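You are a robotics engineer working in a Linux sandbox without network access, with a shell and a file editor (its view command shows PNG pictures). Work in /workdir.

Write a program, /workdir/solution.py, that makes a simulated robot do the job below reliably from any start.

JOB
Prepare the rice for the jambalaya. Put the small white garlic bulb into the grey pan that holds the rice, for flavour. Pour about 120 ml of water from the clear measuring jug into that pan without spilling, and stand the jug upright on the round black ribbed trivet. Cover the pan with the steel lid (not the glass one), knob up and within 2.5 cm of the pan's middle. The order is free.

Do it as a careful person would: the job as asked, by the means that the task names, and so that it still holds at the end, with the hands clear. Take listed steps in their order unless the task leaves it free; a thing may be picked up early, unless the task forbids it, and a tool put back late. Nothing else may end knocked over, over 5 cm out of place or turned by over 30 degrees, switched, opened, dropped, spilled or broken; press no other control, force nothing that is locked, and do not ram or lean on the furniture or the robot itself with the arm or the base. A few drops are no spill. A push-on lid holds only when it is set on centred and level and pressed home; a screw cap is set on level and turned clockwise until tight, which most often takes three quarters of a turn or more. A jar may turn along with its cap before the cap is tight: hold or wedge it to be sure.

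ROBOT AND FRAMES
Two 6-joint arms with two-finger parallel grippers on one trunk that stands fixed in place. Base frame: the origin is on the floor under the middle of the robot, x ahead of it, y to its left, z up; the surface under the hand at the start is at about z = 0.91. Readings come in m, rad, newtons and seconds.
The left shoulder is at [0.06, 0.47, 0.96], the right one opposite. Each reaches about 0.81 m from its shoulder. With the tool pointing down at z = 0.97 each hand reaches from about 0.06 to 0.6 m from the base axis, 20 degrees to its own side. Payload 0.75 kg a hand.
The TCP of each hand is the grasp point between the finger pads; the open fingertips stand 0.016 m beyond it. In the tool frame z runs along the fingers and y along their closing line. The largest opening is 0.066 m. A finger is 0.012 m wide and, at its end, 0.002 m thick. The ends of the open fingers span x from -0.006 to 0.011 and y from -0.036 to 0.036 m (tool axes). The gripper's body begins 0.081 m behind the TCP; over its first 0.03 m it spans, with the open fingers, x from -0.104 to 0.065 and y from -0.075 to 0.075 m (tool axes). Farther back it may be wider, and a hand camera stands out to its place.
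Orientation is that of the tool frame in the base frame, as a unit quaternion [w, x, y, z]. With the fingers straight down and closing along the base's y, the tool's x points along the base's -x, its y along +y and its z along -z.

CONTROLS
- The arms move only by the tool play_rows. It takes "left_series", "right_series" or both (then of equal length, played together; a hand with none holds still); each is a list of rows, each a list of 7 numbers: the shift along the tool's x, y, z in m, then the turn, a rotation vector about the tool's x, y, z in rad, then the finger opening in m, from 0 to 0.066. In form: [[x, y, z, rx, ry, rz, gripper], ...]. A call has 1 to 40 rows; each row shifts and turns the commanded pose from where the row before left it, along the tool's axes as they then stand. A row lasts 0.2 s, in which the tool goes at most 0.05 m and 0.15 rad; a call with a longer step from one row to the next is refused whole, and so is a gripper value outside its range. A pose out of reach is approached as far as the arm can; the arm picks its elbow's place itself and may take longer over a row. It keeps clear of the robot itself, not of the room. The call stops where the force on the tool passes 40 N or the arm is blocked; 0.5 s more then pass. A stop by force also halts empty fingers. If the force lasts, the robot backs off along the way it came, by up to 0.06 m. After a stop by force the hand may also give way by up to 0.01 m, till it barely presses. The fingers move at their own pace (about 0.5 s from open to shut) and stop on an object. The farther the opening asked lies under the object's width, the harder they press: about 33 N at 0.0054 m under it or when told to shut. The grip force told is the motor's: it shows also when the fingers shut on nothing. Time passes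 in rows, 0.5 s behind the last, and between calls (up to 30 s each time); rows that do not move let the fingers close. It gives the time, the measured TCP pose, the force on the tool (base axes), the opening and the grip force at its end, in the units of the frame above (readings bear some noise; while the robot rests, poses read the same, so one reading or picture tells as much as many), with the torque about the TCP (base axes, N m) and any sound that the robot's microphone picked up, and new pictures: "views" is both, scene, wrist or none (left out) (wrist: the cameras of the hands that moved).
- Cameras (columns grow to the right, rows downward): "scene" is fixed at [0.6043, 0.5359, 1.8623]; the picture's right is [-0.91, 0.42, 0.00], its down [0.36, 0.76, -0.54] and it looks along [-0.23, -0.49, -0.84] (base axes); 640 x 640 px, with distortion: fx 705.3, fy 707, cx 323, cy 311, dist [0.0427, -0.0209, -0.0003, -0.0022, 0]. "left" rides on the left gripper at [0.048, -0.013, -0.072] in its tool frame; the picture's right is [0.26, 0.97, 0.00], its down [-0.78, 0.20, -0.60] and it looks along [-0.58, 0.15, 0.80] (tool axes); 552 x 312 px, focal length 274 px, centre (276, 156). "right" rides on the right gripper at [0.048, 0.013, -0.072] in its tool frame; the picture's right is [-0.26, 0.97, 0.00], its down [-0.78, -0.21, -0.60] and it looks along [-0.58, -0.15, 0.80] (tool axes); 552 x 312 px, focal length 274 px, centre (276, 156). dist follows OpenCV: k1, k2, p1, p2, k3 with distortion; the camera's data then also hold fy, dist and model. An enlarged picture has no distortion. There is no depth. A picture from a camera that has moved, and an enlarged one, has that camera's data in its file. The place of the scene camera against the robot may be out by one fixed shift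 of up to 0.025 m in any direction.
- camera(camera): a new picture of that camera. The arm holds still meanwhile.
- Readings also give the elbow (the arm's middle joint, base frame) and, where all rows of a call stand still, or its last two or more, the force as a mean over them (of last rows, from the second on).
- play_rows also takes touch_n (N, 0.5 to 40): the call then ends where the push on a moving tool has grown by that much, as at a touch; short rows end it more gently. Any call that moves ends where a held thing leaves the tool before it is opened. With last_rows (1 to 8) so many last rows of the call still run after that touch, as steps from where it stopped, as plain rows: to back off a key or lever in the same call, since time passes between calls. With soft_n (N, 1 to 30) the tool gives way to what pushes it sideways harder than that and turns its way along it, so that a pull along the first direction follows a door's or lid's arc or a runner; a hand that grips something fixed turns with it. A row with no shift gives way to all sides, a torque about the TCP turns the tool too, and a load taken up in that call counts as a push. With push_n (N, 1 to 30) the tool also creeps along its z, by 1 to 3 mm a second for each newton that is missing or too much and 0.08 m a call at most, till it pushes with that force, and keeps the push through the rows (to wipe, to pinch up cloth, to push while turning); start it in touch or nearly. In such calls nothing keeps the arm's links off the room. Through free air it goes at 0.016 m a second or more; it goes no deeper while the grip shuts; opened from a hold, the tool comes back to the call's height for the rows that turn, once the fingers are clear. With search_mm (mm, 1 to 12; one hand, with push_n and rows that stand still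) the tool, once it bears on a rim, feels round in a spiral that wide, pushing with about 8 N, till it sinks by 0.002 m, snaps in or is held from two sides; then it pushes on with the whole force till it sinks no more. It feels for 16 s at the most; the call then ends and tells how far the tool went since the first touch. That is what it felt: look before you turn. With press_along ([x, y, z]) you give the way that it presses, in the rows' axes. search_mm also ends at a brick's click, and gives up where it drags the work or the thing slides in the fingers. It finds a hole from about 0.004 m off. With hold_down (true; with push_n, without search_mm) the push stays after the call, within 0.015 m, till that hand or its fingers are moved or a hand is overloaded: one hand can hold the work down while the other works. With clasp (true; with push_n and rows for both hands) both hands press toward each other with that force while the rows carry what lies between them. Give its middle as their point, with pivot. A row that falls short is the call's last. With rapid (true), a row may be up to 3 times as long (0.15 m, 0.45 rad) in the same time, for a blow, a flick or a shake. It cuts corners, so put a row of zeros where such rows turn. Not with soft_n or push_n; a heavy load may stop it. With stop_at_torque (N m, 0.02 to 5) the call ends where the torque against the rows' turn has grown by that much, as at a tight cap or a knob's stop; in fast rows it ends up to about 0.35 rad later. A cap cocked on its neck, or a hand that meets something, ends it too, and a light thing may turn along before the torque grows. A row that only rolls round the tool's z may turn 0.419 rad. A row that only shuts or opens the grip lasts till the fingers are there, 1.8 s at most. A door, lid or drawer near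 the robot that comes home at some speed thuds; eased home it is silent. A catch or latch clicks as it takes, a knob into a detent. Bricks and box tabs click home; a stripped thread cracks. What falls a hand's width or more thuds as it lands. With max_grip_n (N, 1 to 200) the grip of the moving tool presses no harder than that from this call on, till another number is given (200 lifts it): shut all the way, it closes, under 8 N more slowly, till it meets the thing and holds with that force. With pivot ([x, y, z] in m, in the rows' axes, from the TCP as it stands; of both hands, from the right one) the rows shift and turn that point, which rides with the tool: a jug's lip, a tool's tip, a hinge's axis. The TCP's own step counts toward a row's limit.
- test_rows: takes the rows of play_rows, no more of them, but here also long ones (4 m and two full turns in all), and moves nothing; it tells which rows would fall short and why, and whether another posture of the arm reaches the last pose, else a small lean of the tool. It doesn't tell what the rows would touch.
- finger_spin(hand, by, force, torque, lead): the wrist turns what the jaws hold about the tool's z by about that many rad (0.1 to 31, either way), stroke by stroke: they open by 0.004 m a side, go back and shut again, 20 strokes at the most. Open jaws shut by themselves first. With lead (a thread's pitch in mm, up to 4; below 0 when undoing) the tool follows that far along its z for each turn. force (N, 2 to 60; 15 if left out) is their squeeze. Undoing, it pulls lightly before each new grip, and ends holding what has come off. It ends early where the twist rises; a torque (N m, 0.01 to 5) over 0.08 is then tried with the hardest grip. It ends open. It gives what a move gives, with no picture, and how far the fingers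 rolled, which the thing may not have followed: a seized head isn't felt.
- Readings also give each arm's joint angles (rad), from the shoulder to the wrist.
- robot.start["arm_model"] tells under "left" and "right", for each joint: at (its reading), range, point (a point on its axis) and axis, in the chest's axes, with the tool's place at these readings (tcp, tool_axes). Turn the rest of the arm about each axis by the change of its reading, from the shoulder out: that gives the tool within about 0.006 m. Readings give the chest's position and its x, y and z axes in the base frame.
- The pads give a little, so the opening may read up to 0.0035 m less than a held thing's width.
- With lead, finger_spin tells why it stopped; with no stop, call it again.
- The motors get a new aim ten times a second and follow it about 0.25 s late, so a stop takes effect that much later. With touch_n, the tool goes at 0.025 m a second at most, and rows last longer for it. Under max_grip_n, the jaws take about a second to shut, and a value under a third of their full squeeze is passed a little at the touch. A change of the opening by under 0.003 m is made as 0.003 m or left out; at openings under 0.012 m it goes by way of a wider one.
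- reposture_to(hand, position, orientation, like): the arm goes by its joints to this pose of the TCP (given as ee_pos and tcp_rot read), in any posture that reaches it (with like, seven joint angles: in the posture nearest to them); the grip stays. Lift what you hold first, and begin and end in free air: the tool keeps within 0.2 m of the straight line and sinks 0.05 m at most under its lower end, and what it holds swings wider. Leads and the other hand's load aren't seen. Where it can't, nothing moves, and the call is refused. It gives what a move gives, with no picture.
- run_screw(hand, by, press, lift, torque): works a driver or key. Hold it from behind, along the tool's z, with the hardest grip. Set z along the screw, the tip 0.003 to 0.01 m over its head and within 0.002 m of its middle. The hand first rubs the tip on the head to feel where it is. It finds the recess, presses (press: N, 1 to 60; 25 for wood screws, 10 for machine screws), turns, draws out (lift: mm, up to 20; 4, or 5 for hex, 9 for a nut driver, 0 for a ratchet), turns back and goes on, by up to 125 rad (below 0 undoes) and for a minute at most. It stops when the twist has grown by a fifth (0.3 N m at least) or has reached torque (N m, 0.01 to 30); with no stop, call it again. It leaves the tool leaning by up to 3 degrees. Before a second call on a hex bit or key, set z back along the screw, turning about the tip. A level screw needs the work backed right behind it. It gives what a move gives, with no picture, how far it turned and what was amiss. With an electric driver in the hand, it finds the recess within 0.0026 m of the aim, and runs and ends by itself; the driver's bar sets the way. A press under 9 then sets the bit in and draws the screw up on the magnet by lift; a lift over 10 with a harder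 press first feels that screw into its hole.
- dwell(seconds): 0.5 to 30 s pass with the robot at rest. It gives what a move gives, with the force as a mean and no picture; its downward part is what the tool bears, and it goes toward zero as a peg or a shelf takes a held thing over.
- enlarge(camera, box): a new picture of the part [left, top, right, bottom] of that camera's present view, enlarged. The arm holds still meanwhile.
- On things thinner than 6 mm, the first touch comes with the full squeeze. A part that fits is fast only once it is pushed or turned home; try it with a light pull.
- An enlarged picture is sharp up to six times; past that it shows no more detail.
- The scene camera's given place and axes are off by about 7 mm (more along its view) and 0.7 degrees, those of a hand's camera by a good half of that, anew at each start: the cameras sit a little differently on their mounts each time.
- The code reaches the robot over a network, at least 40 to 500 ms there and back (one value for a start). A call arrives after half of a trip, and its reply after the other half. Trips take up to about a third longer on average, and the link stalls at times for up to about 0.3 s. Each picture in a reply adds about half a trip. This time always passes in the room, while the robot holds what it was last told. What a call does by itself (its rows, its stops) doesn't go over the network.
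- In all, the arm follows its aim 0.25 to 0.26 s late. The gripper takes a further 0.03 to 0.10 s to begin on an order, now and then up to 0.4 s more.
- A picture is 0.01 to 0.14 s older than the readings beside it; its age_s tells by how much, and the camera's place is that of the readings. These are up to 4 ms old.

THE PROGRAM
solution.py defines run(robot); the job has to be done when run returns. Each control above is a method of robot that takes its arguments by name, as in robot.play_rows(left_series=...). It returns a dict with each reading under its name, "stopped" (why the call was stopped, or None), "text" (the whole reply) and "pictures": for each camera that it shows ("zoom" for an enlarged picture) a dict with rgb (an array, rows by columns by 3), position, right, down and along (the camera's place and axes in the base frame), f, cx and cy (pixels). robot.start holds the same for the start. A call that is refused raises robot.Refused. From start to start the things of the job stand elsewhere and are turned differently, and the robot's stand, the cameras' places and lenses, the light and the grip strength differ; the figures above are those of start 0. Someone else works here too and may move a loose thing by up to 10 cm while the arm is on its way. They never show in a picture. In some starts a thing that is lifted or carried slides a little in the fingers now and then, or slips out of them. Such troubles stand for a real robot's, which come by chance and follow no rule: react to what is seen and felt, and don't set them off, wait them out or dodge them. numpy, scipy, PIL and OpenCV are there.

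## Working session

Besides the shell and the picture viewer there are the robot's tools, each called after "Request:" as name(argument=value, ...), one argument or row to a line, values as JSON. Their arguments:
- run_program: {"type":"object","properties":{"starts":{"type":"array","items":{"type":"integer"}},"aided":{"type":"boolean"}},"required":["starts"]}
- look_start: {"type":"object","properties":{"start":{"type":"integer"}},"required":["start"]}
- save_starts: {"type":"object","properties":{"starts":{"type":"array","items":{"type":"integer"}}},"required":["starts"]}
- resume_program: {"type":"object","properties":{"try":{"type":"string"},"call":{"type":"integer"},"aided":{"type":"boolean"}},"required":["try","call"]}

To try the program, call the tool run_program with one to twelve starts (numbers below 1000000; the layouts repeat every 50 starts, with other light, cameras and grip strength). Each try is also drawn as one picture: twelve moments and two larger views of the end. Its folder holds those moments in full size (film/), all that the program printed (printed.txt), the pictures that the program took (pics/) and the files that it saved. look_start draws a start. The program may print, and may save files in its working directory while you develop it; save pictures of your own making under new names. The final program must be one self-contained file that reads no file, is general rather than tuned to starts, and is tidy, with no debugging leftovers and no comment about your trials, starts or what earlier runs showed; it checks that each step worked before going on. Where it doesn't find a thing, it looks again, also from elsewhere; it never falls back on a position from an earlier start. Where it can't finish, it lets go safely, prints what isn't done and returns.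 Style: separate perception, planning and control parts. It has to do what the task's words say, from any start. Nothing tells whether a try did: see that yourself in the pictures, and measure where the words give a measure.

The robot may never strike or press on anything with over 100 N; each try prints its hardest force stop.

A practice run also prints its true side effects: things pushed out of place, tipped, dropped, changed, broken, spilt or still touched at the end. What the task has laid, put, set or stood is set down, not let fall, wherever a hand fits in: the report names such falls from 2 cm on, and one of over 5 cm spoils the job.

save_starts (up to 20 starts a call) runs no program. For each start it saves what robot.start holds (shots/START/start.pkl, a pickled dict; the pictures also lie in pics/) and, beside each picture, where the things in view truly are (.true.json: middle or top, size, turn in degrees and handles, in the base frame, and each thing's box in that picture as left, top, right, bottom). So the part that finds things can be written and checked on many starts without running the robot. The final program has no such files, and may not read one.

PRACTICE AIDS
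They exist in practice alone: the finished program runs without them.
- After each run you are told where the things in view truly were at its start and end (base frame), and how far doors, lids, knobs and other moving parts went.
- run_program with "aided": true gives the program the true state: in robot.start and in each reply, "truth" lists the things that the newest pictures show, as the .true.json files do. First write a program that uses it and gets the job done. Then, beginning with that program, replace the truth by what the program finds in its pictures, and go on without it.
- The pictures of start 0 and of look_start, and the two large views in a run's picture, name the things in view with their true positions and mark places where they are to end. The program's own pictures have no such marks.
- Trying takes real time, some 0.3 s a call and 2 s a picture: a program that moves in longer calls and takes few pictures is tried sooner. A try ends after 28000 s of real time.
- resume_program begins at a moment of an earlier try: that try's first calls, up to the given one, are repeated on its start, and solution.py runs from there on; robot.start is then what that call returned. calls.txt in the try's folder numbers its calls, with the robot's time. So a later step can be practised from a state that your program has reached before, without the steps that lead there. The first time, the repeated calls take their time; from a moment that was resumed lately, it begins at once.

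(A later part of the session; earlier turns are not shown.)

```bash
cd /workdir; ls; wc -l src/*.py dev/*.py; cat build.sh
```

```text
build.sh
dev
pics
runs
shots
solution.py
src
start0
tab.py
tab2.py
   105 src/p0_head.py
   201 src/p1_engine.py
   160 src/p2_shapes.py
   189 src/p3_find.py
   133 src/p4_world.py
   330 src/p5_plan.py
   128 src/p6_arm.py
   287 src/p7_job.py
   111 dev/base0.py
    28 dev/cap.py
    27 dev/e1.py
    15 dev/e2.py
    24 dev/e3.py
     7 dev/e4.py
    24 dev/e5.py
    32 dev/e6.py
    14 dev/e7.py
    28 dev/e8.py
    36 dev/fing.py
    15 dev/fing2.py
    24 dev/hand.py
    47 dev/jugfit.py
    15 dev/lay.py
    53 dev/lib.py
    11 dev/mont.py
     2 dev/nopour.py
    37 dev/objfit.py
    28 dev/plan.py
    46 dev/pnp.py
    11 dev/t.py
    24 dev/wide.py
    71 dev/wrap.py
  2263 total
#!/bin/sh
# build.sh            -> final solution.py ; build.sh dev [extra files] -> with logging wrapper
cd /workdir
if [ "$1" = dev ]; then shift; cat src/p*.py dev/wrap.py "$@" > solution.py; else cat src/p*.py > solution.py; fi
python3 -c "import ast;ast.parse(open('/workdir/solution.py').read())"
```

```bash
cd /workdir; cat src/p0_head.py src/p1_engine.py
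```

```text
"""Prepare the rice: water and garlic into the pan, jug onto the trivet, steel lid on the pan.

The file has four parts: perception (outline models fitted to pictures), planning (arm
kinematics and choice of poses), control (motion of one arm) and the job itself.
Lengths are in metres, angles in radians and volumes in millilitres.
"""
from dataclasses import dataclass
from functools import cached_property, lru_cache

import cv2
import numpy as np
from scipy.spatial.transform import Rotation

COUNTER = 0.91
UP = np.array([0.0, 0.0, 1.0])
rad = np.radians


class Trouble(Exception):
    """The job cannot be carried on."""


class Setback(Trouble):
    """A step went wrong in a way that another attempt may mend."""


def unit(vector):
    return np.asarray(vector, float) / np.linalg.norm(vector)


def turn(rotvec):
    return cv2.Rodrigues(np.asarray(rotvec, float))[0]


def rotvec_of(rotation):
    return Rotation.from_matrix(rotation).as_rotvec()


def yawed(angle):
    return turn(UP * angle)


def level_direction(angle):
    return np.array([np.cos(angle), np.sin(angle), 0.0])


def bearing(vector):
    return np.arctan2(vector[1], vector[0])


def wrapped(angle):
    return (angle + np.pi) % (2 * np.pi) - np.pi


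def righting(rotation):
    """The least turn that stands a frame's z upright."""
    axis = np.cross(rotation[:, 2], UP)
    return turn(axis * np.arccos(np.clip(rotation[2, 2], -1, 1)) / max(np.linalg.norm(axis), 1e-9))


def level_distance(a, b):
    return np.hypot(a[0] - b[0], a[1] - b[1])


@dataclass(frozen=True)
class Pose:
    """A place and an orientation; calling it takes points from its frame to the outer one."""
    at: np.ndarray
    axes: np.ndarray

    def __call__(self, points):
        return np.asarray(points) @ self.axes.T + self.at

    def __matmul__(self, other):
        return Pose(self(other.at), self.axes @ other.axes)

    def inverse(self):
        return Pose(-self.axes.T @ self.at, self.axes.T)

    def shifted(self, shift):
        return Pose(self.at + shift, self.axes)

    def advanced(self, distance):
        return self.shifted(self.axes[:, 2] * distance)

    def turned(self, rotation, pivot):
        return Pose(pivot + rotation @ (self.at - pivot), rotation @ self.axes)

    def towards(self, other, share):
        swing = rotvec_of(other.axes @ self.axes.T)
        return Pose(self.at + share * (other.at - self.at), turn(share * swing) @ self.axes)

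    def gap_to(self, other):
        """Distance and angle to another pose."""
        return np.linalg.norm(other.at - self.at), np.linalg.norm(rotvec_of(other.axes @ self.axes.T))

    @property
    def yaw(self):
        return bearing(self.axes[:, 0])

    @property
    def tilt(self):
        return np.arccos(np.clip(self.axes[2, 2], -1, 1))


# ======================================================================================
# Perception: pictures and outline fitting
# ======================================================================================

GROUP = 4  # neighbouring outline points that are judged together


class View:
    """One picture, with the camera that took it."""

    def __init__(self, picture, camera=None):
        self.rgb = picture["rgb"].astype(np.float32)
        self.height, self.width = self.rgb.shape[:2]
        self.camera = camera or self.reported_camera(picture)
        self.focal = np.array([picture["f"], picture.get("fy", picture["f"])])
        self.centre = np.array([picture["cx"], picture["cy"]]) - 0.5
        self.distortion = picture.get("dist")
        self.usable = np.zeros((self.height, self.width), np.float32)
        self.usable[3:-3, 3:-3] = 1
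        grey = self.rgb.mean(axis=2)
        red, green, blue = np.moveaxis(self.rgb, 2, 0)
        self.layers = {"light": np.log(grey + 25),
                       "teal": (0.75 * green + 0.25 * blue - red) / (grey + 40),
                       "warm": (red - blue) / (grey + 40)}
        self.slopes = {}

    @staticmethod
    def reported_camera(picture):
        axes = np.column_stack([picture["right"], picture["down"], picture["along"]])
        return Pose(np.array(picture["position"], float), Rotation.from_matrix(axes).as_matrix())

    def project(self, points):
        local = (points - self.camera.at) @ self.camera.axes
        flat = local[..., :2] / np.maximum(local[..., 2:], 1e-3)
        if self.distortion is not None:
            k1, k2, p1, p2, k3 = self.distortion
            x, y = np.moveaxis(np.clip(flat, -1.2, 1.2), -1, 0)
            r2 = x * x + y * y
            gain = r2 * (k1 + r2 * (k2 + r2 * k3))
            flat = flat + np.stack([x * gain + 2 * p1 * x * y + p2 * (r2 + 2 * x * x),
                                    y * gain + 2 * p2 * x * y + p1 * (r2 + 2 * y * y)], axis=-1)
        return flat * self.focal + self.centre

    def place_of(self, pixel, height):
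        """Where the ray through a pixel passes a height."""
        ray = self.camera.axes @ [*((pixel - self.centre) / self.focal), 1.0]
        return self.camera.at + ray * (height - self.camera.at[2]) / min(ray[2], -1e-3)

    def pixels_per_metre(self, point):
        return self.focal[0] / max((point - self.camera.at) @ self.camera.axes[:, 2], 0.02)

    @staticmethod
    def sample(image, pixels):
        rows = pixels.reshape(-1, pixels.shape[-2], 2).astype(np.float32)
        parts = [cv2.remap(image, rows[i:i + 30000], None, cv2.INTER_LINEAR) for i in range(0, len(rows), 30000)]
        return np.concatenate(parts).reshape(pixels.shape[:-1] + image.shape[2:])

    def shows(self, pixels):
        return self.sample(self.usable, pixels) > 0.99

    def frames(self, points, margin):
        """Which points lie in the picture or within a margin around it."""
        pixels, size = self.project(points), np.array([self.width, self.height])
        return (np.abs(pixels - size / 2) < size / 2 + margin).all(axis=-1)

    def hide(self, points):
        """Ignore the part of the picture that a convex body covers."""
        ahead = points[(points - self.camera.at) @ self.camera.axes[:, 2] > 0.01]
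        if len(ahead) > 2:
            hull = cv2.convexHull(np.clip(self.project(ahead), -5000, 5000).round().astype(np.int32))
            cv2.fillConvexPoly(self.usable, hull, 0)
            cv2.polylines(self.usable, [hull], True, 0, 7)

    def slope(self, layer, blur, pixels, normals):
        """First and second derivative of a layer across an outline, in units of the blur."""
        if (layer, blur) not in self.slopes:
            smooth = cv2.GaussianBlur(self.layers[layer], (0, 0), blur)
            dy, dx = np.gradient(smooth)
            xx = cv2.Sobel(smooth, -1, 2, 0, ksize=1)
            yy = cv2.Sobel(smooth, -1, 0, 2, ksize=1)
            self.slopes[layer, blur] = (np.dstack([dx, dy]) * (2.5 * blur),
                                        np.dstack([xx, np.gradient(dx, axis=0), yy]) * (2.5 * blur ** 2))
        first, second = (self.sample(image, pixels) for image in self.slopes[layer, blur])
        nx, ny = normals[..., 0], normals[..., 1]
        return (first[..., 0] * nx + first[..., 1] * ny,
                second[..., 0] * nx * nx + 2 * second[..., 1] * nx * ny + second[..., 2] * ny * ny)

    def contrast(self, kind, blur, pixels, normals, pool=lambda values: values):
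        """How well the picture shows an edge of this kind; 1 is just distinct."""
        step, bend = map(pool, self.slope("light", blur, pixels, normals))
        if kind == "dark inside":
            return np.maximum(step, 0) / 0.2
        if kind == "step":
            return np.abs(step) / 0.06
        if kind == "glint":
            return np.maximum(-bend, 0) / 0.03
        if kind == "glass":
            return np.hypot(step, bend) / 0.03
        if kind == "water":
            fading = -pool(self.slope("teal", blur, pixels, normals)[0])
            return np.maximum(fading / 0.02 + np.minimum(np.abs(step), 0.15) / 0.15, 0)
        fading = -pool(self.slope("warm", blur, pixels, normals)[0])
        return np.maximum(fading / 0.03 + np.minimum(np.abs(step), 0.3) / 0.2, 0)


def clarity(contrast):
    return contrast ** 2 / (1 + contrast ** 2)


def outward(pixels):
    """Normals of a pictured curve; they point out of a circle that runs anticlockwise seen from above."""
    tangent = np.gradient(pixels, axis=-2)
    tangent /= np.linalg.norm(tangent, axis=-1, keepdims=True) + 1e-9
    return np.stack([-tangent[..., 1], tangent[..., 0]], axis=-1)


def match(view, curves, shifts, blur, stride=GROUP):
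    """Mean clarity of an outline, given as (kind, points) pairs, at each of many shifts."""
    total, shown, count = 0, 0, 0
    for kind, points in curves:
        pixels = view.project(points[::stride].astype(np.float32) + shifts[:, None].astype(np.float32))
        visible = view.shows(pixels)
        total = total + (clarity(view.contrast(kind, blur, pixels, outward(pixels))) * visible).sum(axis=1)
        shown = shown + visible.sum(axis=1)
        count += pixels.shape[1]
    return total / np.maximum(shown, 0.6 * count)


def peaks(shifts, scores, apart, count):
    """The best shifts that lie apart from each other."""
    scores, found = scores.copy(), []
    for _ in range(min(count, len(scores))):
        best = np.argmax(scores)
        if scores[best] > 0:
            found.append(shifts[best])
        scores[np.linalg.norm(shifts - shifts[best], axis=1) < apart] = 0
    return found


def nearest_edges(view, kind, pixels, normals, reach, blur):
    """For each group of outline points: how far across it the best edge lies, and its clarity."""
    across = np.arange(-np.ceil(2 * reach + 1), np.ceil(2 * reach + 1) + 0.1, 0.5 * blur)
    probes = pixels[:, None] + normals[:, None] * across[:, None]

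    def pool(values):
        return values.reshape(-1, GROUP, len(across)).mean(axis=1)

    contrast = view.contrast(kind, blur, probes, normals[:, None], pool)
    visible = pool(view.shows(probes)) == 1
    left, middle, right = contrast[:, :-2], contrast[:, 1:-1], contrast[:, 2:]
    summit = (middle > left) & (middle >= right) & visible[:, 1:-1]
    merit = summit * middle / (2 + middle) * np.exp(-0.5 * (across[1:-1] / reach) ** 2)
    chosen = np.arange(len(merit)), merit.argmax(axis=1)
    left, middle, right = left[chosen], middle[chosen], right[chosen]
    fine = np.clip(0.5 * (right - left) / np.maximum(2 * middle - left - right, 1e-9), -0.5, 0.5)
    in_sight = visible[:, len(across) // 2]
    return across[1:-1][chosen[1]] + fine * 0.5 * blur, clarity(middle) * summit[chosen] * in_sight, in_sight


@dataclass
class Sighting:
    pose: Pose
    support: float  # the share of the visible outline that lies on clear edges
    shown: float  # the share of the outline that is in the picture
    doubt: np.ndarray  # standard deviations of the shift and of the turn

    @property
    def merit(self):
        return self.support * min(1.0, self.shown / 0.6)


def fit_outline(view, curves, pose, spread, reach, slack=1.0):
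    """Shift and turn a rigid outline, given in its own frame, until it lies on edges of the picture.

    spread tells how far it is expected from pose (three shifts, three turns), reach how many
    pixels off it may begin, and slack how many it may stay off for want of a perfect model.
    """
    points = np.concatenate([curve for _, curve in curves])
    ends = np.cumsum([len(curve) for _, curve in curves])[:-1]
    pivot, spread, offset = pose(points.mean(axis=0)), np.asarray(spread, float), np.zeros(6)

    def placed(offset):
        return pose.turned(turn(offset[3:] * spread[3:]), pivot).shifted(offset[:3] * spread[:3])

    for width in [*np.geomspace(max(reach, 1.5 * slack), 1.5 * slack, 6), 1.5 * slack]:
        pixels = view.project(placed(offset)(points))
        parts = np.split(pixels, ends)
        normals = [outward(part) for part in parts]
        edges = [nearest_edges(view, kind, part, normal, width, 2.0 if width > 4 else 1.0)
                 for (kind, _), part, normal in zip(curves, parts, normals)]
        gaps, weights, seen = (np.concatenate(part) for part in zip(*edges))
        moves = np.stack([view.project(placed(offset + 0.01 * axis)(points)) - pixels for axis in np.eye(6)])
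        jacobian = (moves * np.concatenate(normals)).sum(axis=2).reshape(6, -1, GROUP).mean(axis=2).T / 0.01
        step, noise = np.zeros(6), 0.6 * width
        for _ in range(5):
            trust = weights / (1 + ((gaps - jacobian @ step) / noise) ** 2) ** 2 / noise ** 2
            information = jacobian.T @ (jacobian * trust[:, None]) + np.eye(6)
            step = np.linalg.solve(information, jacobian.T @ (trust * gaps) - offset)
        offset += step
    support = (weights * (np.abs(gaps) < 1.5 * slack)).sum() / max(seen.sum(), 1)
    return Sighting(placed(offset), support, seen.mean(), np.sqrt(np.diag(np.linalg.inv(information))) * spread)
```

```bash
cd /workdir; cat src/p2_shapes.py src/p3_find.py
```

```text
# ======================================================================================
# Perception: the things of the job
# ======================================================================================
# Each outline is given in the thing's own frame (origin under its middle, z up) as seen
# from an eye in that frame. The jug's x points from its axis to its handle.

PAN_HEIGHT, PAN_MOUTH, PAN_FLANGE, PAN_FLOOR = 0.104, 0.0828, 0.0965, 0.007
LID_RADIUS, LID_EDGE, KNOB_RADIUS, KNOB_MIDDLE = 0.091, 0.0088, 0.0186, 0.049
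TRIVET_RADIUS, TRIVET_HEIGHT = 0.09, 0.018
GARLIC_RADIUS, GARLIC_WAIST = 0.0268, 0.018
JUG_HEIGHT, JUG_FLOOR = 0.1445, 0.002
JUG_LIP = np.array([-0.071, 0.0, JUG_HEIGHT])
JUG_MARKS = np.array([JUG_FLOOR, 0.0186, 0.0348, 0.0506, 0.0656, 0.0798, 0.0938, 0.1073, 0.1203])
ML_PER_MARK = 125


def circle(radius, height, count=192, middle=np.pi, span=2 * np.pi):
    angles = middle + span * ((np.arange(count) + 0.5) / count - 0.5)
    return np.column_stack([radius * np.cos(angles), radius * np.sin(angles), np.full(count, height)])


def line(a, b, count):
    return np.linspace(np.asarray(a, float), np.asarray(b, float), count)


def flanks(kind, eye, heights, radii):
    """The two side edges of a body of revolution."""
    slope = np.gradient(radii, heights)
    half = np.arccos(np.clip((radii + slope * (eye[2] - heights)) / np.hypot(eye[0], eye[1]), -1, 1))
    edges = []
    for side in (1, -1):
        angles = bearing(eye) + side * half
        edges.append((kind, np.column_stack([radii * np.cos(angles), radii * np.sin(angles), heights])[::side]))
    return edges


def steepness(eye, height):
    return np.arctan2(eye[2] - height, np.hypot(eye[0], eye[1]))


def pan_outline(eye):
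    curves = [("dark inside", circle(PAN_MOUTH, PAN_HEIGHT)), ("step", circle(PAN_FLANGE, PAN_HEIGHT, 128))]
    if steepness(eye, 0.03) < rad(62):
        curves.append(("step", circle(0.084, 0.0303, 48, bearing(eye), 1.8)))
    return curves


def knob_outline(eye):
    near = bearing(eye)
    curves = [("dark inside", circle(KNOB_RADIUS, 0.0525, 48, near + np.pi, np.pi))]
    if steepness(eye, 0.04) > rad(68):
        return curves + [("dark inside", circle(KNOB_RADIUS, 0.0452, 48, near, np.pi))]
    curves += [("dark inside", circle(KNOB_RADIUS, 0.0452, 16, near + side * 1.1, 0.9)) for side in (1, -1)]
    if steepness(eye, 0.04) < rad(42):
        curves += flanks("dark inside", eye, np.linspace(0.026, 0.031, 8), np.full(8, 0.0104))
    return curves


def lid_outline(eye):
    return [("step", circle(LID_RADIUS, LID_EDGE))] + knob_outline(eye)


def trivet_outline(eye):
    return [("dark inside", circle(TRIVET_RADIUS, 0.0155, 96, bearing(eye) + np.pi, np.pi)),
            ("dark inside", circle(TRIVET_RADIUS, 0.0114, 96, bearing(eye), np.pi))]


def garlic_outline(eye):
    """The edge of a squat ellipsoid, without the part where the stem sticks out."""
    size = np.array([GARLIC_RADIUS, GARLIC_RADIUS, GARLIC_WAIST + 0.001])
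    sight = (eye - UP * GARLIC_WAIST) / size
    inset = 1 / max(np.linalg.norm(sight), 1.5)
    across = unit(np.cross(UP, sight + [1e-6, 0, 0]))
    axes = np.column_stack([across, np.cross(unit(sight), across), unit(sight)])
    span = 2 * np.pi - (0.9 if steepness(eye, GARLIC_WAIST) < rad(55) else 0)
    ring = circle(np.sqrt(1 - inset ** 2), inset, 96, -np.pi / 2, span)
    return [("warm", ring @ axes.T * size + UP * GARLIC_WAIST)]


def handle_middle(height):
    return np.array([0.0928 + 0.04 * height, 0.0, height])


def jug_rim():
    rim = circle(1.0, JUG_HEIGHT, 224)
    rim[:, :2] *= (0.0592 + 0.0117 * np.exp(-(np.arctan2(rim[:, 1], -rim[:, 0]) / 0.3) ** 2))[:, None]
    return rim


def jug_body(eye):
    heights = np.linspace(0.012, 0.11, 48)
    return flanks("glass", eye, heights, 0.0508 + 0.0673 * heights) + [
        ("glass", circle(0.051, -0.0005, 48, bearing(eye), 2.0))]


def jug_handle(eye):
    across = np.cross(UP, unit((eye - handle_middle(0.08)) * [1, 1, 0]))
    size = np.array([0.0063, 0.0104, 0.0])
    edge = size ** 2 * across / np.linalg.norm(size * across)
    return [("glass", line(handle_middle(0.04), handle_middle(0.115), 40) + side * edge) for side in (1, -1)]


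def jug_outline(eye):
    return [("glint", jug_rim())] + jug_body(eye) + jug_handle(eye)


def jug_without_heading(eye):
    return [("glint", circle(0.0592, JUG_HEIGHT))] + jug_body(eye)


def water_edge(level, up=UP):
    """Where a water surface with this upward direction meets the jug's wall."""
    ring = circle(1.0, 0.0)
    dip = -(ring @ up) / up[2]
    radii = (0.0483 + 0.0673 * level) / (1 - 0.0673 * dip)
    return ring * radii[:, None] + UP * (level + radii * dip)[:, None]


def volume_at(level):
    return np.interp(level, JUG_MARKS, ML_PER_MARK * np.arange(len(JUG_MARKS)))


def level_of(volume):
    return np.interp(volume, ML_PER_MARK * np.arange(len(JUG_MARKS)), JUG_MARKS)


def finger_corners(opening, side, depth):
    """The four corners of a finger's section at this tool z."""
    back = 0.016 - depth
    inner, outer = side * (opening / 2 + 0.0004 + 0.1 * back), side * (opening / 2 + 0.0024 + 0.42 * back)
    near, far = 0.008 + 0.21 * back, -0.0016 - 0.35 * back
    return np.array([[near, outer, depth], [near, inner, depth], [far, inner, depth], [far, outer, depth]])


def finger_outline(opening):
    curves = []
    for side in (1, -1):
        tip, root = finger_corners(opening, side, 0.016), finger_corners(opening, side, -0.008)
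        for a, b, count in [(root[0], tip[0], 48), (tip[1], tip[2], 16), (tip[2], root[2], 32)]:
            curves.append(("dark inside", line(a, b, count + 4)[2:-2][::side]))
    return curves


def hand_blocks(opening):
    """The convex parts of a hand in the tool frame, each as the four corners of two opposite faces."""
    def bar(section, half_width):
        return np.array([[[x, y, z] for x, z in section] for y in (-half_width, half_width)])

    def box(low, high, front, back, half_width):
        return bar([(low, front), (high, front), (high, back), (low, back)], half_width)

    blocks = [box(-0.022, 0.022, -0.081, -0.113, 0.075), box(0.03, 0.065, -0.075, -0.111, 0.03),
              box(-0.033, 0.033, -0.113, -0.23, 0.033), box(-0.072, -0.033, -0.115, -0.145, 0.015),
              bar([(-0.062, -0.112), (-0.102, -0.094), (-0.113, -0.118), (-0.072, -0.137)], 0.022)]
    for side in (1, -1):
        tip, knuckle = finger_corners(opening, side, 0.016), finger_corners(opening, side, -0.035)
        blocks += [np.array([tip, knuckle]), np.array([knuckle, knuckle - [0, 0, 0.046]])]
    return blocks


def colour_of(view, points):
    """Median colour of those points that the picture shows."""
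    pixels = view.project(points)
    visible = view.shows(pixels)
    return np.median(view.sample(view.rgb, pixels)[visible], axis=0) + 1 if visible.sum() > 5 else None


def disc(radius, height):
    return np.concatenate([circle(radius * share, height, 24) for share in (0.35, 0.7, 1.0)])


def tint(view, inside, around):
    """Colour of some points as a multiple of the colour of their surroundings."""
    inner, outer = colour_of(view, inside), colour_of(view, around)
    return np.ones(3) if inner is None or outer is None else inner / outer


def looks_like_pan(view, pose):
    return tint(view, pose(circle(0.075, PAN_HEIGHT)), pose(circle(0.09, PAN_HEIGHT))).mean() < 0.7


def looks_like_lid(view, pose):
    return tint(view, pose(disc(0.015, KNOB_MIDDLE)), pose(circle(0.05, 0.02))).mean() < 0.8


def looks_like_trivet(view, pose):
    return tint(view, pose(circle(0.086, 0.016)), pose(circle(0.115, 0.0))).mean() < 0.8


def looks_like_garlic(view, pose):
    red, green, blue = tint(view, pose(disc(0.016, 0.022)), pose(circle(0.05, 0.0)))
    return green > 0.6 and 1.02 < red / blue < 1.6 and red > 0.99 * green


def looks_like_jug(view, pose):
    return True


@dataclass(frozen=True)
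class Cylinder:
    x: float
    y: float
    radius: float
    top: float
    bottom: float = 0.0
    hollow: float = -1.0  # the inner radius of a tube


@dataclass(frozen=True, eq=False)
class Shape:
    name: str
    outline: callable
    plausible: callable
    slack: float  # by how much the real outline may differ from this one
    bulk: tuple  # cylinders that enclose it, the widest first
    headed: bool = False  # whether its outline tells which way it is turned

    @property
    def radius(self):
        return self.bulk[0].radius

    @property
    def height(self):
        return max(part.top for part in self.bulk)

    @cached_property
    def hull(self):
        return np.concatenate([circle(part.radius, z, 8 + int(200 * part.radius)) + [part.x, part.y, 0]
                               for part in self.bulk
                               for z in np.linspace(part.bottom, part.top, 2 + int((part.top - part.bottom) / 0.02))])

    def curves(self, view, pose):
        return self.outline(pose.inverse()(view.camera.at))


JUG_BULK = (Cylinder(0, 0, 0.06, JUG_HEIGHT, 0.09), Cylinder(0, 0, 0.0555, 0.075),
            Cylinder(-0.058, 0, 0.013, JUG_HEIGHT, 0.135), Cylinder(0.094, 0, 0.011, 0.137, 0.03))
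JUG = Shape("jug", jug_outline, looks_like_jug, 0.0003, JUG_BULK, headed=True)
JUG_BODY = Shape("jug", jug_without_heading, looks_like_jug, 0.0003, JUG_BULK)
PAN = Shape("pan", pan_outline, looks_like_pan, 0.0007, (Cylinder(0, 0, PAN_FLANGE, PAN_HEIGHT, hollow=PAN_MOUTH),))
LID = Shape("steel lid", lid_outline, looks_like_lid, 0.0005,
            (Cylinder(0, 0, LID_RADIUS, 0.012), Cylinder(0, 0, KNOB_RADIUS, 0.054)))
TRIVET = Shape("trivet", trivet_outline, looks_like_trivet, 0.0008, (Cylinder(0, 0, TRIVET_RADIUS, TRIVET_HEIGHT),))
GARLIC = Shape("garlic", garlic_outline, looks_like_garlic, 0.0013,
               (Cylinder(0, 0, GARLIC_RADIUS, 0.03, 0.008), Cylinder(0, 0, 0.014, 0.051)))


def rough_scores(view, shape, pose, across, vertical):
    """Shifts of the pose within a flat box, spaced to suit the picture, and how well each fits."""
    middle = pose(UP * shape.height / 2)
    ray, distance = unit(middle - view.camera.at), np.linalg.norm(middle - view.camera.at)
    scale = view.focal[0] / distance
    blur = float(np.clip(round(shape.radius * scale / 20) / 2 + 0.5, 1.5, 4.0))
    step = 1.5 * blur / scale
    side = unit(np.cross(ray, UP + [1e-3, 0, 0]))
    axes = np.array([side, np.cross(ray, side), ray])
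    limits = np.array([across, across, vertical])
    steps = [step, step, min(step * distance / shape.radius, vertical / max(abs(ray[2]), 0.1))]
    ticks = [np.arange(-np.ceil(size / each), np.ceil(size / each) + 1) * each
             for size, each in zip(np.abs(axes) @ limits, steps)]
    shifts = np.stack(np.meshgrid(*ticks), axis=-1).reshape(-1, 3) @ axes
    shifts = shifts[(np.abs(shifts) <= limits).all(axis=1)]
    shifts = shifts[view.frames(middle + shifts, shape.radius * scale)]
    if not len(shifts):
        return shifts, np.zeros(0)
    curves = [(kind, pose(points)) for kind, points in shape.curves(view, pose)]
    return shifts, match(view, curves, shifts, blur)


def likely_poses(view, shape, guesses, across, vertical, count):
    """The most promising poses in boxes around one or more guesses of the same orientation."""
    rough = [rough_scores(view, shape, guess, across, vertical) for guess in guesses]
    places = np.concatenate([guess.at + shifts for guess, (shifts, _) in zip(guesses, rough)])
    scores = np.concatenate([scores for _, scores in rough])
    return [Pose(at, guesses[0].axes) for at in peaks(places, scores, 0.4 * shape.radius, count)]


def refine(view, shape, pose, tilt, twist=1e-4, shift=(0.01, 0.01, 0.01)):
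    """Fit a thing that is nearly in place; tilt and twist tell how far its orientation may be off."""
    scale = view.pixels_per_metre(pose(UP * shape.height / 2))
    slack = max(1.0, shape.slack * scale)
    spread = [*shift, tilt, tilt, twist]
    reach = 3 + shape.radius * scale * (0.04 + 0.7 * tilt)
    first = fit_outline(view, shape.curves(view, pose), pose, spread, reach, slack)
    return fit_outline(view, shape.curves(view, first.pose), first.pose, np.multiply(spread, 0.3), 2.5, slack)


def best_of(view, shape, sightings, least):
    sightings = [each for each in sightings if each.merit > least and shape.plausible(view, each.pose)]
    return max(sightings, key=lambda each: each.merit, default=None)


def locate(view, shape, guess, across, vertical, tilt, least=0.45):
    """The best sighting of a thing in a box around a guess, or None."""
    leans = [np.zeros(3)]
    if tilt > 0.04:
        leans += [tilt * level_direction(angle) for angle in rad(np.arange(0, 360, 60))]
    guesses = [guess.turned(turn(lean), guess(UP * shape.height / 2)) for lean in leans]
    shift = np.minimum([across, across, vertical], 0.02) / 2
    sightings = [refine(view, shape, pose, min(tilt, 0.04), 0.05 if shape.headed else 1e-4, shift)
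                 for each in guesses for pose in likely_poses(view, shape, [each], across, vertical, 2)]
    return best_of(view, shape, sightings, least)


def with_heading(view, body, least=0.45):
    """The whole jug, given its round body: spout and handle are tried all the way round."""
    poses = [body @ Pose(np.zeros(3), yawed(angle)) for angle in rad(np.arange(0, 360, 2))]
    scores = []
    for pose in poses:
        curves = [("glint", jug_rim()[92:132])] + jug_handle(pose.inverse()(view.camera.at))
        scores.append(match(view, [(kind, pose(points)) for kind, points in curves], np.zeros((1, 3)), 1.5, 2)[0])
    headings = peaks(np.array([pose.axes[:, 0] for pose in poses]), np.array(scores), 0.15, 4)
    turned = [body @ Pose(np.zeros(3), yawed(bearing(body.axes.T @ heading))) for heading in headings]
    return best_of(view, JUG, [refine(view, JUG, pose, 0.01, 0.04, [0.002] * 3) for pose in turned], least)


def water_in(view, jug, least, most):
    """The volume of water in a nearly upright jug, and how much its edge stands out from the other levels."""
    levels, up = np.arange(level_of(least), level_of(most), 0.0001), jug.axes.T @ UP
    pixels = view.project(jug(np.stack([water_edge(level, up) for level in levels])))
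    visible = view.shows(pixels)
    edges = clarity(view.contrast("water", 1.5, pixels, outward(pixels)) / 2) * visible
    scores = edges.sum(axis=1) / np.maximum(visible.sum(axis=1), 0.5 * pixels.shape[1])
    return volume_at(levels[scores.argmax()]), scores.max() - np.median(scores)


def spice_jars(view):
    """The places of all round yellow patches the size of a jar's cap."""
    red, green, blue = np.moveaxis(cv2.GaussianBlur(view.rgb, (0, 0), 1.0), 2, 0)
    yellow = (green > 1.5 * blue + 15) & (green > 0.66 * red) & (green < 1.05 * red) & (view.usable > 0)
    _, _, stats, middles = cv2.connectedComponentsWithStats(yellow.astype(np.uint8))
    jars = []
    for (_, _, width, height, area), middle in zip(stats[1:], middles[1:]):
        place = view.place_of(middle, COUNTER + 0.098)
        if 0.02 < np.sqrt(area) / view.pixels_per_metre(place) < 0.055 and area > 0.4 * max(width, height) ** 2:
            jars.append(place)
    return jars


def camera_mount(picture, tool, opening):
    """The hand camera's pose in the tool frame, corrected by where it shows the fingers."""
    reported = tool.inverse() @ View.reported_camera(picture)
    view, curves = View(picture, reported), finger_outline(opening)
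    shifts = np.mgrid[-12:13:1.5, -12:13:1.5, -8:9:4].reshape(3, -1).T / 1000
    rough = Pose(shifts[match(view, curves, shifts, 2.0).argmax()], np.eye(3))
    fingers = fit_outline(view, curves, rough, [0.005] * 3 + [0.007] * 3, 6)
    return fingers.pose.inverse() @ reported if fingers.support > 0.5 else reported
```

```bash
cd /workdir; cat src/p4_world.py src/p6_arm.py
```

```text
class World:
    """Where the things stand. A thing that is in a hand has no entry."""

    def __init__(self):
        self.poses, self.clutter = {}, []

    def __getitem__(self, shape):
        return self.poses[shape]

    @property
    def lid_seat(self):
        return self[PAN].at + UP * (PAN_HEIGHT - LID_EDGE)

    @property
    def jug_seat(self):
        return self[TRIVET].at + UP * TRIVET_HEIGHT

    def obstacles(self, besides=None):
        """Cylinders with their tops measured from the counter."""
        return self.clutter + [
            Cylinder(*pose([part.x, part.y, 0])[:2], part.radius, part.top + pose.at[2] - COUNTER, hollow=part.hollow)
            for shape, pose in self.poses.items() if shape is not besides for part in shape.bulk]

    def has_room_for(self, shape, place):
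        return all(level_distance(pose.at, place) > other.radius + shape.radius - 0.025
                   for other, pose in self.poses.items() if other is not shape)

    def note_jars(self, view, radius):
        for place in spice_jars(view):
            known = any(level_distance(place, [jar.x, jar.y]) < 0.05 for jar in self.clutter)
            if not known and all(level_distance(place, pose.at) > shape.radius + 0.03 for shape, pose in self.poses.items()):
                self.clutter.append(Cylinder(place[0], place[1], radius, 0.106))

    def hide_pan(self, view, guess):
        """Ignore the pan where it stands in front of a thing on the counter."""
        if PAN in self.poses and guess.at[2] < COUNTER + 0.03:
            pan, eye = self[PAN], view.camera.at
            if level_distance(pan.at, guess.at) > PAN_FLANGE and level_distance(pan.at, eye) < level_distance(guess.at, eye):
                view.hide(pan(PAN.hull))

    def candidates(self, view, shape, vertical, tilt):
        """Sightings of a thing anywhere on the free counter, the likeliest first."""
        for other in (PAN, LID, TRIVET):
            if other in self.poses and other is not shape:
                view.hide(self[other](other.hull))
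        tiles = [Pose(np.array([x, y, COUNTER]), np.eye(3))
                 for x in (0.35, 0.55, 0.75) for y in (-0.5, -0.3, -0.1, 0.1, 0.3, 0.5)]
        poses = [pose for pose in likely_poses(view, shape, tiles, 0.1, vertical, 60)
                 if self.has_room_for(shape, pose.at) and shape.plausible(view, pose)]
        sightings = [refine(view, shape, pose, tilt) for pose in poses[:8]]
        return sorted((each for each in sightings if each.merit > 0.35), key=lambda each: -each.merit)


class SceneCamera:
    """Finds and measures things with the fixed camera. Its frame, once levelled, is the world's."""

    def __init__(self, robot, world, arms):
        self.robot, self.world, self.arms = robot, world, arms
        self.picture = robot.start["pictures"]["scene"]
        self.correction = None

    @property
    def eye(self):
        return np.array(self.picture["position"])

    def view_of(self, picture):
        camera = View.reported_camera(picture)
        view = View(picture, self.correction @ camera if self.correction else camera)
        for arm in self.arms:
            for block in arm.blocks():
                view.hide(block)
        return view

    def overview(self):
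        self.picture = self.robot.camera(camera="scene")["pictures"]["scene"]
        return self.view_of(self.picture)

    def close_up(self, point, radius):
        whole = self.view_of(self.picture)
        half = int(np.clip(radius * whole.pixels_per_metre(point), 54, min(whole.width, whole.height) // 2))
        column, row = np.clip(whole.project(point), half, [whole.width - half, whole.height - half]).astype(int).tolist()
        box = [column - half, row - half, column + half, row + half]
        return self.view_of(self.robot.enlarge(camera="scene", box=box)["pictures"]["zoom"])

    def look_at(self, shape, guess, margin):
        view = self.close_up(guess(UP * shape.height / 2), (0.115 if shape is JUG else shape.radius) + margin)
        self.world.hide_pan(view, guess)
        return view

    def confirm(self, shape, guess):
        """Take a close look at a standing thing; if it is about there, enter it in the world."""
        view = self.look_at(shape, guess, 0.03)
        guess = self.on_level(guess, guess.at[2])
        sighting = locate(view, JUG_BODY if shape is JUG else shape, guess, 0.018, 0.012, 0.02, least=0.5)
        if sighting and shape is JUG:
            sighting = with_heading(view, sighting.pose)
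        if not sighting:
            return False
        pose = sighting.pose
        if not self.correction:
            pose = self.level_by(pose)
        self.world.poses[shape] = self.on_level(pose, COUNTER) if pose.at[2] < COUNTER + 0.01 else pose
        return True

    def level_by(self, standing):
        """Correct the camera's pose so that a thing stands upright on the counter."""
        rotation = righting(standing.axes)
        foot = standing.at * [1, 1, 0] + UP * COUNTER
        self.correction = Pose(foot - rotation @ standing.at, rotation)
        return self.correction @ standing

    def on_level(self, pose, height):
        """A pose stood upright, and slid along the line of sight to a height."""
        ray = pose.at - self.eye
        return Pose(pose.at + ray * (height - pose.at[2]) / ray[2], yawed(pose.yaw))

    def find(self, shape):
        """Look for a thing where it last was, then all over the picture, then all over it enlarged."""
        last = self.world.poses.pop(shape, None)
        if last and self.confirm(shape, last):
            return True
        spots = [np.array([x, y, COUNTER]) for y in (0.15, -0.15, 0.45, -0.45) for x in (0.4, 0.7)]
        if last:
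            spots.sort(key=lambda spot: level_distance(spot, last.at))
        for spot in [None] + spots:
            view = self.overview() if spot is None else self.close_up(spot, 0.27)
            sought, vertical = JUG_BODY if shape is JUG else shape, 0.008 if self.correction else 0.03
            for candidate in self.world.candidates(view, sought, vertical, 0.012)[:3 if spot is None else 1]:
                if self.confirm(shape, candidate.pose):
                    return True
        return False


# ======================================================================================
# Control: one arm
# ======================================================================================

ROW_TIME, MOST_ROWS = 0.2, 40
BRISK, STEADY, GENTLE = (0.16, 0.6), (0.09, 0.4), (0.03, 0.2)  # speeds of shift and of turn


def eased(route, speed):
    """One pose for each row along a route, with a soft start and a soft end."""
    places, axes = in_steps(route, speed[0] * ROW_TIME / 4, speed[1] * ROW_TIME / 4)
    index, last, poses = 0, len(places) - 1, []
    while index < last:
        index += min(4, len(poses) + 1, max((last - index + 1) // 2, 1))
        poses.append(Pose(places[index], axes[index]))
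    return poses


class Arm:
    """Moves one hand by poses in the world.

    The motors' reading is off from the true pose by an offset and a twist, which sightings
    correct. The reading in turn trails the command, which lead makes up for.
    """

    def __init__(self, robot, side):
        self.robot, self.side = robot, side
        self.read(robot.start)
        self.command, self.opening = self.reading, FULLY_OPEN
        self.offset, self.twist = np.zeros(3), np.eye(3)
        self.lead = Pose(np.zeros(3), np.eye(3))
        self.load, self.grip_width = None, 0.0
        picture = robot.start["pictures"][side]
        self.reported_mount = self.reading.inverse() @ View.reported_camera(picture)
        self.mount = camera_mount(picture, self.reading, self.width)

    def read(self, reply):
        w, x, y, z = reply[f"{self.side}_tcp_rot"]
        self.reading = Pose(np.array(reply[f"{self.side}_ee_pos"]), Rotation.from_quat([x, y, z, w]).as_matrix())
        self.width = reply[f"{self.side}_gripper_width"]
        self.elbow = np.array(reply[f"{self.side}_elbow"])

    @property
    def tool(self):
        return Pose(self.reading.at + self.offset, self.reading.axes @ self.twist)

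    def correct_to(self, tool):
        self.offset, self.twist = tool.at - self.reading.at, self.reading.axes.T @ tool.axes

    def blocks(self):
        """Corners of the convex parts of hand and arm."""
        cube = 0.03 * np.array([[x, y, z] for x in (-1, 1) for y in (-1, 1) for z in (-1, 1)])
        joints = [self.tool.advanced(-HAND_LENGTH).at, self.elbow + self.offset, shoulder_of(self.side) + self.offset]
        return ([self.tool(block.reshape(-1, 3)) for block in hand_blocks(self.width)]
                + [np.concatenate([a + cube, b + cube]) for a, b in zip(joints, joints[1:])])

    def view(self):
        """A new picture from the hand's camera, without the fingers and what they hold."""
        picture = self.robot.camera(camera=self.side)["pictures"][self.side]
        self.reading = View.reported_camera(picture) @ self.reported_mount.inverse()
        view = View(picture, self.tool @ self.mount)
        for side in (1, -1):
            view.hide(self.tool(np.concatenate([finger_corners(self.width, side, z) for z in (0.016, -0.045, -0.07)])))
        if self.load:
            view.hide((self.tool @ self.load.in_tool)(self.load.shape.hull))
        return view

    def command_for(self, tool):
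        return Pose(tool.at - self.offset + self.lead.at, self.lead.axes @ tool.axes @ self.twist.T)

    def play(self, commands, **options):
        """Send one row for each commanded pose. Tells whether they all ran without a touch."""
        for first in range(0, len(commands), MOST_ROWS):
            rows, last = [], self.command
            for command in commands[first:first + MOST_ROWS]:
                step, last = last.inverse() @ command, command
                rows.append([*step.at.tolist(), *rotvec_of(step.axes).tolist(), self.opening])
            reply = self.robot.play_rows(**{f"{self.side}_series": rows}, **options)
            self.read(reply)
            stopped, fell_short = reply["stopped"], "is now the measured" in reply["text"]
            self.command = self.reading if stopped or fell_short else last
            if stopped and not fell_short:
                self.command = self.command_for(self.tool)
            if self.load and self.width < 0.4 * self.grip_width:
                name, self.load = self.load.shape.name, None
                raise Setback(f"the {name} slipped out of the fingers")
            if stopped and "touch_n" in options:
                return False
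            if stopped or fell_short:
                raise Setback(f"the {self.side} arm did not get through: {stopped or 'out of reach'}")
        return True

    def move(self, route, speed, rest=0, **options):
        commands = eased([self.command] + [self.command_for(pose) for pose in route], speed)
        return self.play(commands + commands[-1:] * rest, **options)

    def settle(self, goal, tolerance=0.002):
        """Lead the command on until the soft joints have brought the tool to the goal."""
        for _ in range(3):
            distance, angle = self.tool.gap_to(goal)
            if distance < tolerance and angle < 10 * tolerance:
                return
            shift = np.clip(self.lead.at + 0.9 * (goal.at - self.tool.at), -0.03, 0.03)
            swing = rotvec_of(self.lead.axes) + 0.9 * rotvec_of(goal.axes @ self.tool.axes.T)
            self.lead = Pose(shift, turn(np.clip(swing, -0.1, 0.1)))
            self.move([goal], GENTLE, rest=1)

    def go(self, route, speed, tolerance=0.002):
        self.move(route, speed, rest=1)
        self.settle(route[-1], tolerance)

    def set_fingers(self, opening):
        self.opening = opening
        self.play([self.command])

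    def grip(self, load, thinnest):
        self.set_fingers(0.0)
        if self.width < thinnest:
            self.set_fingers(load.opening)
            raise Setback(f"the fingers missed the {load.shape.name}")
        self.load, self.grip_width = load, self.width

    def release(self):
        opening, self.load = self.load.opening, None
        self.set_fingers(opening)
        self.play([self.command] * 2)
```

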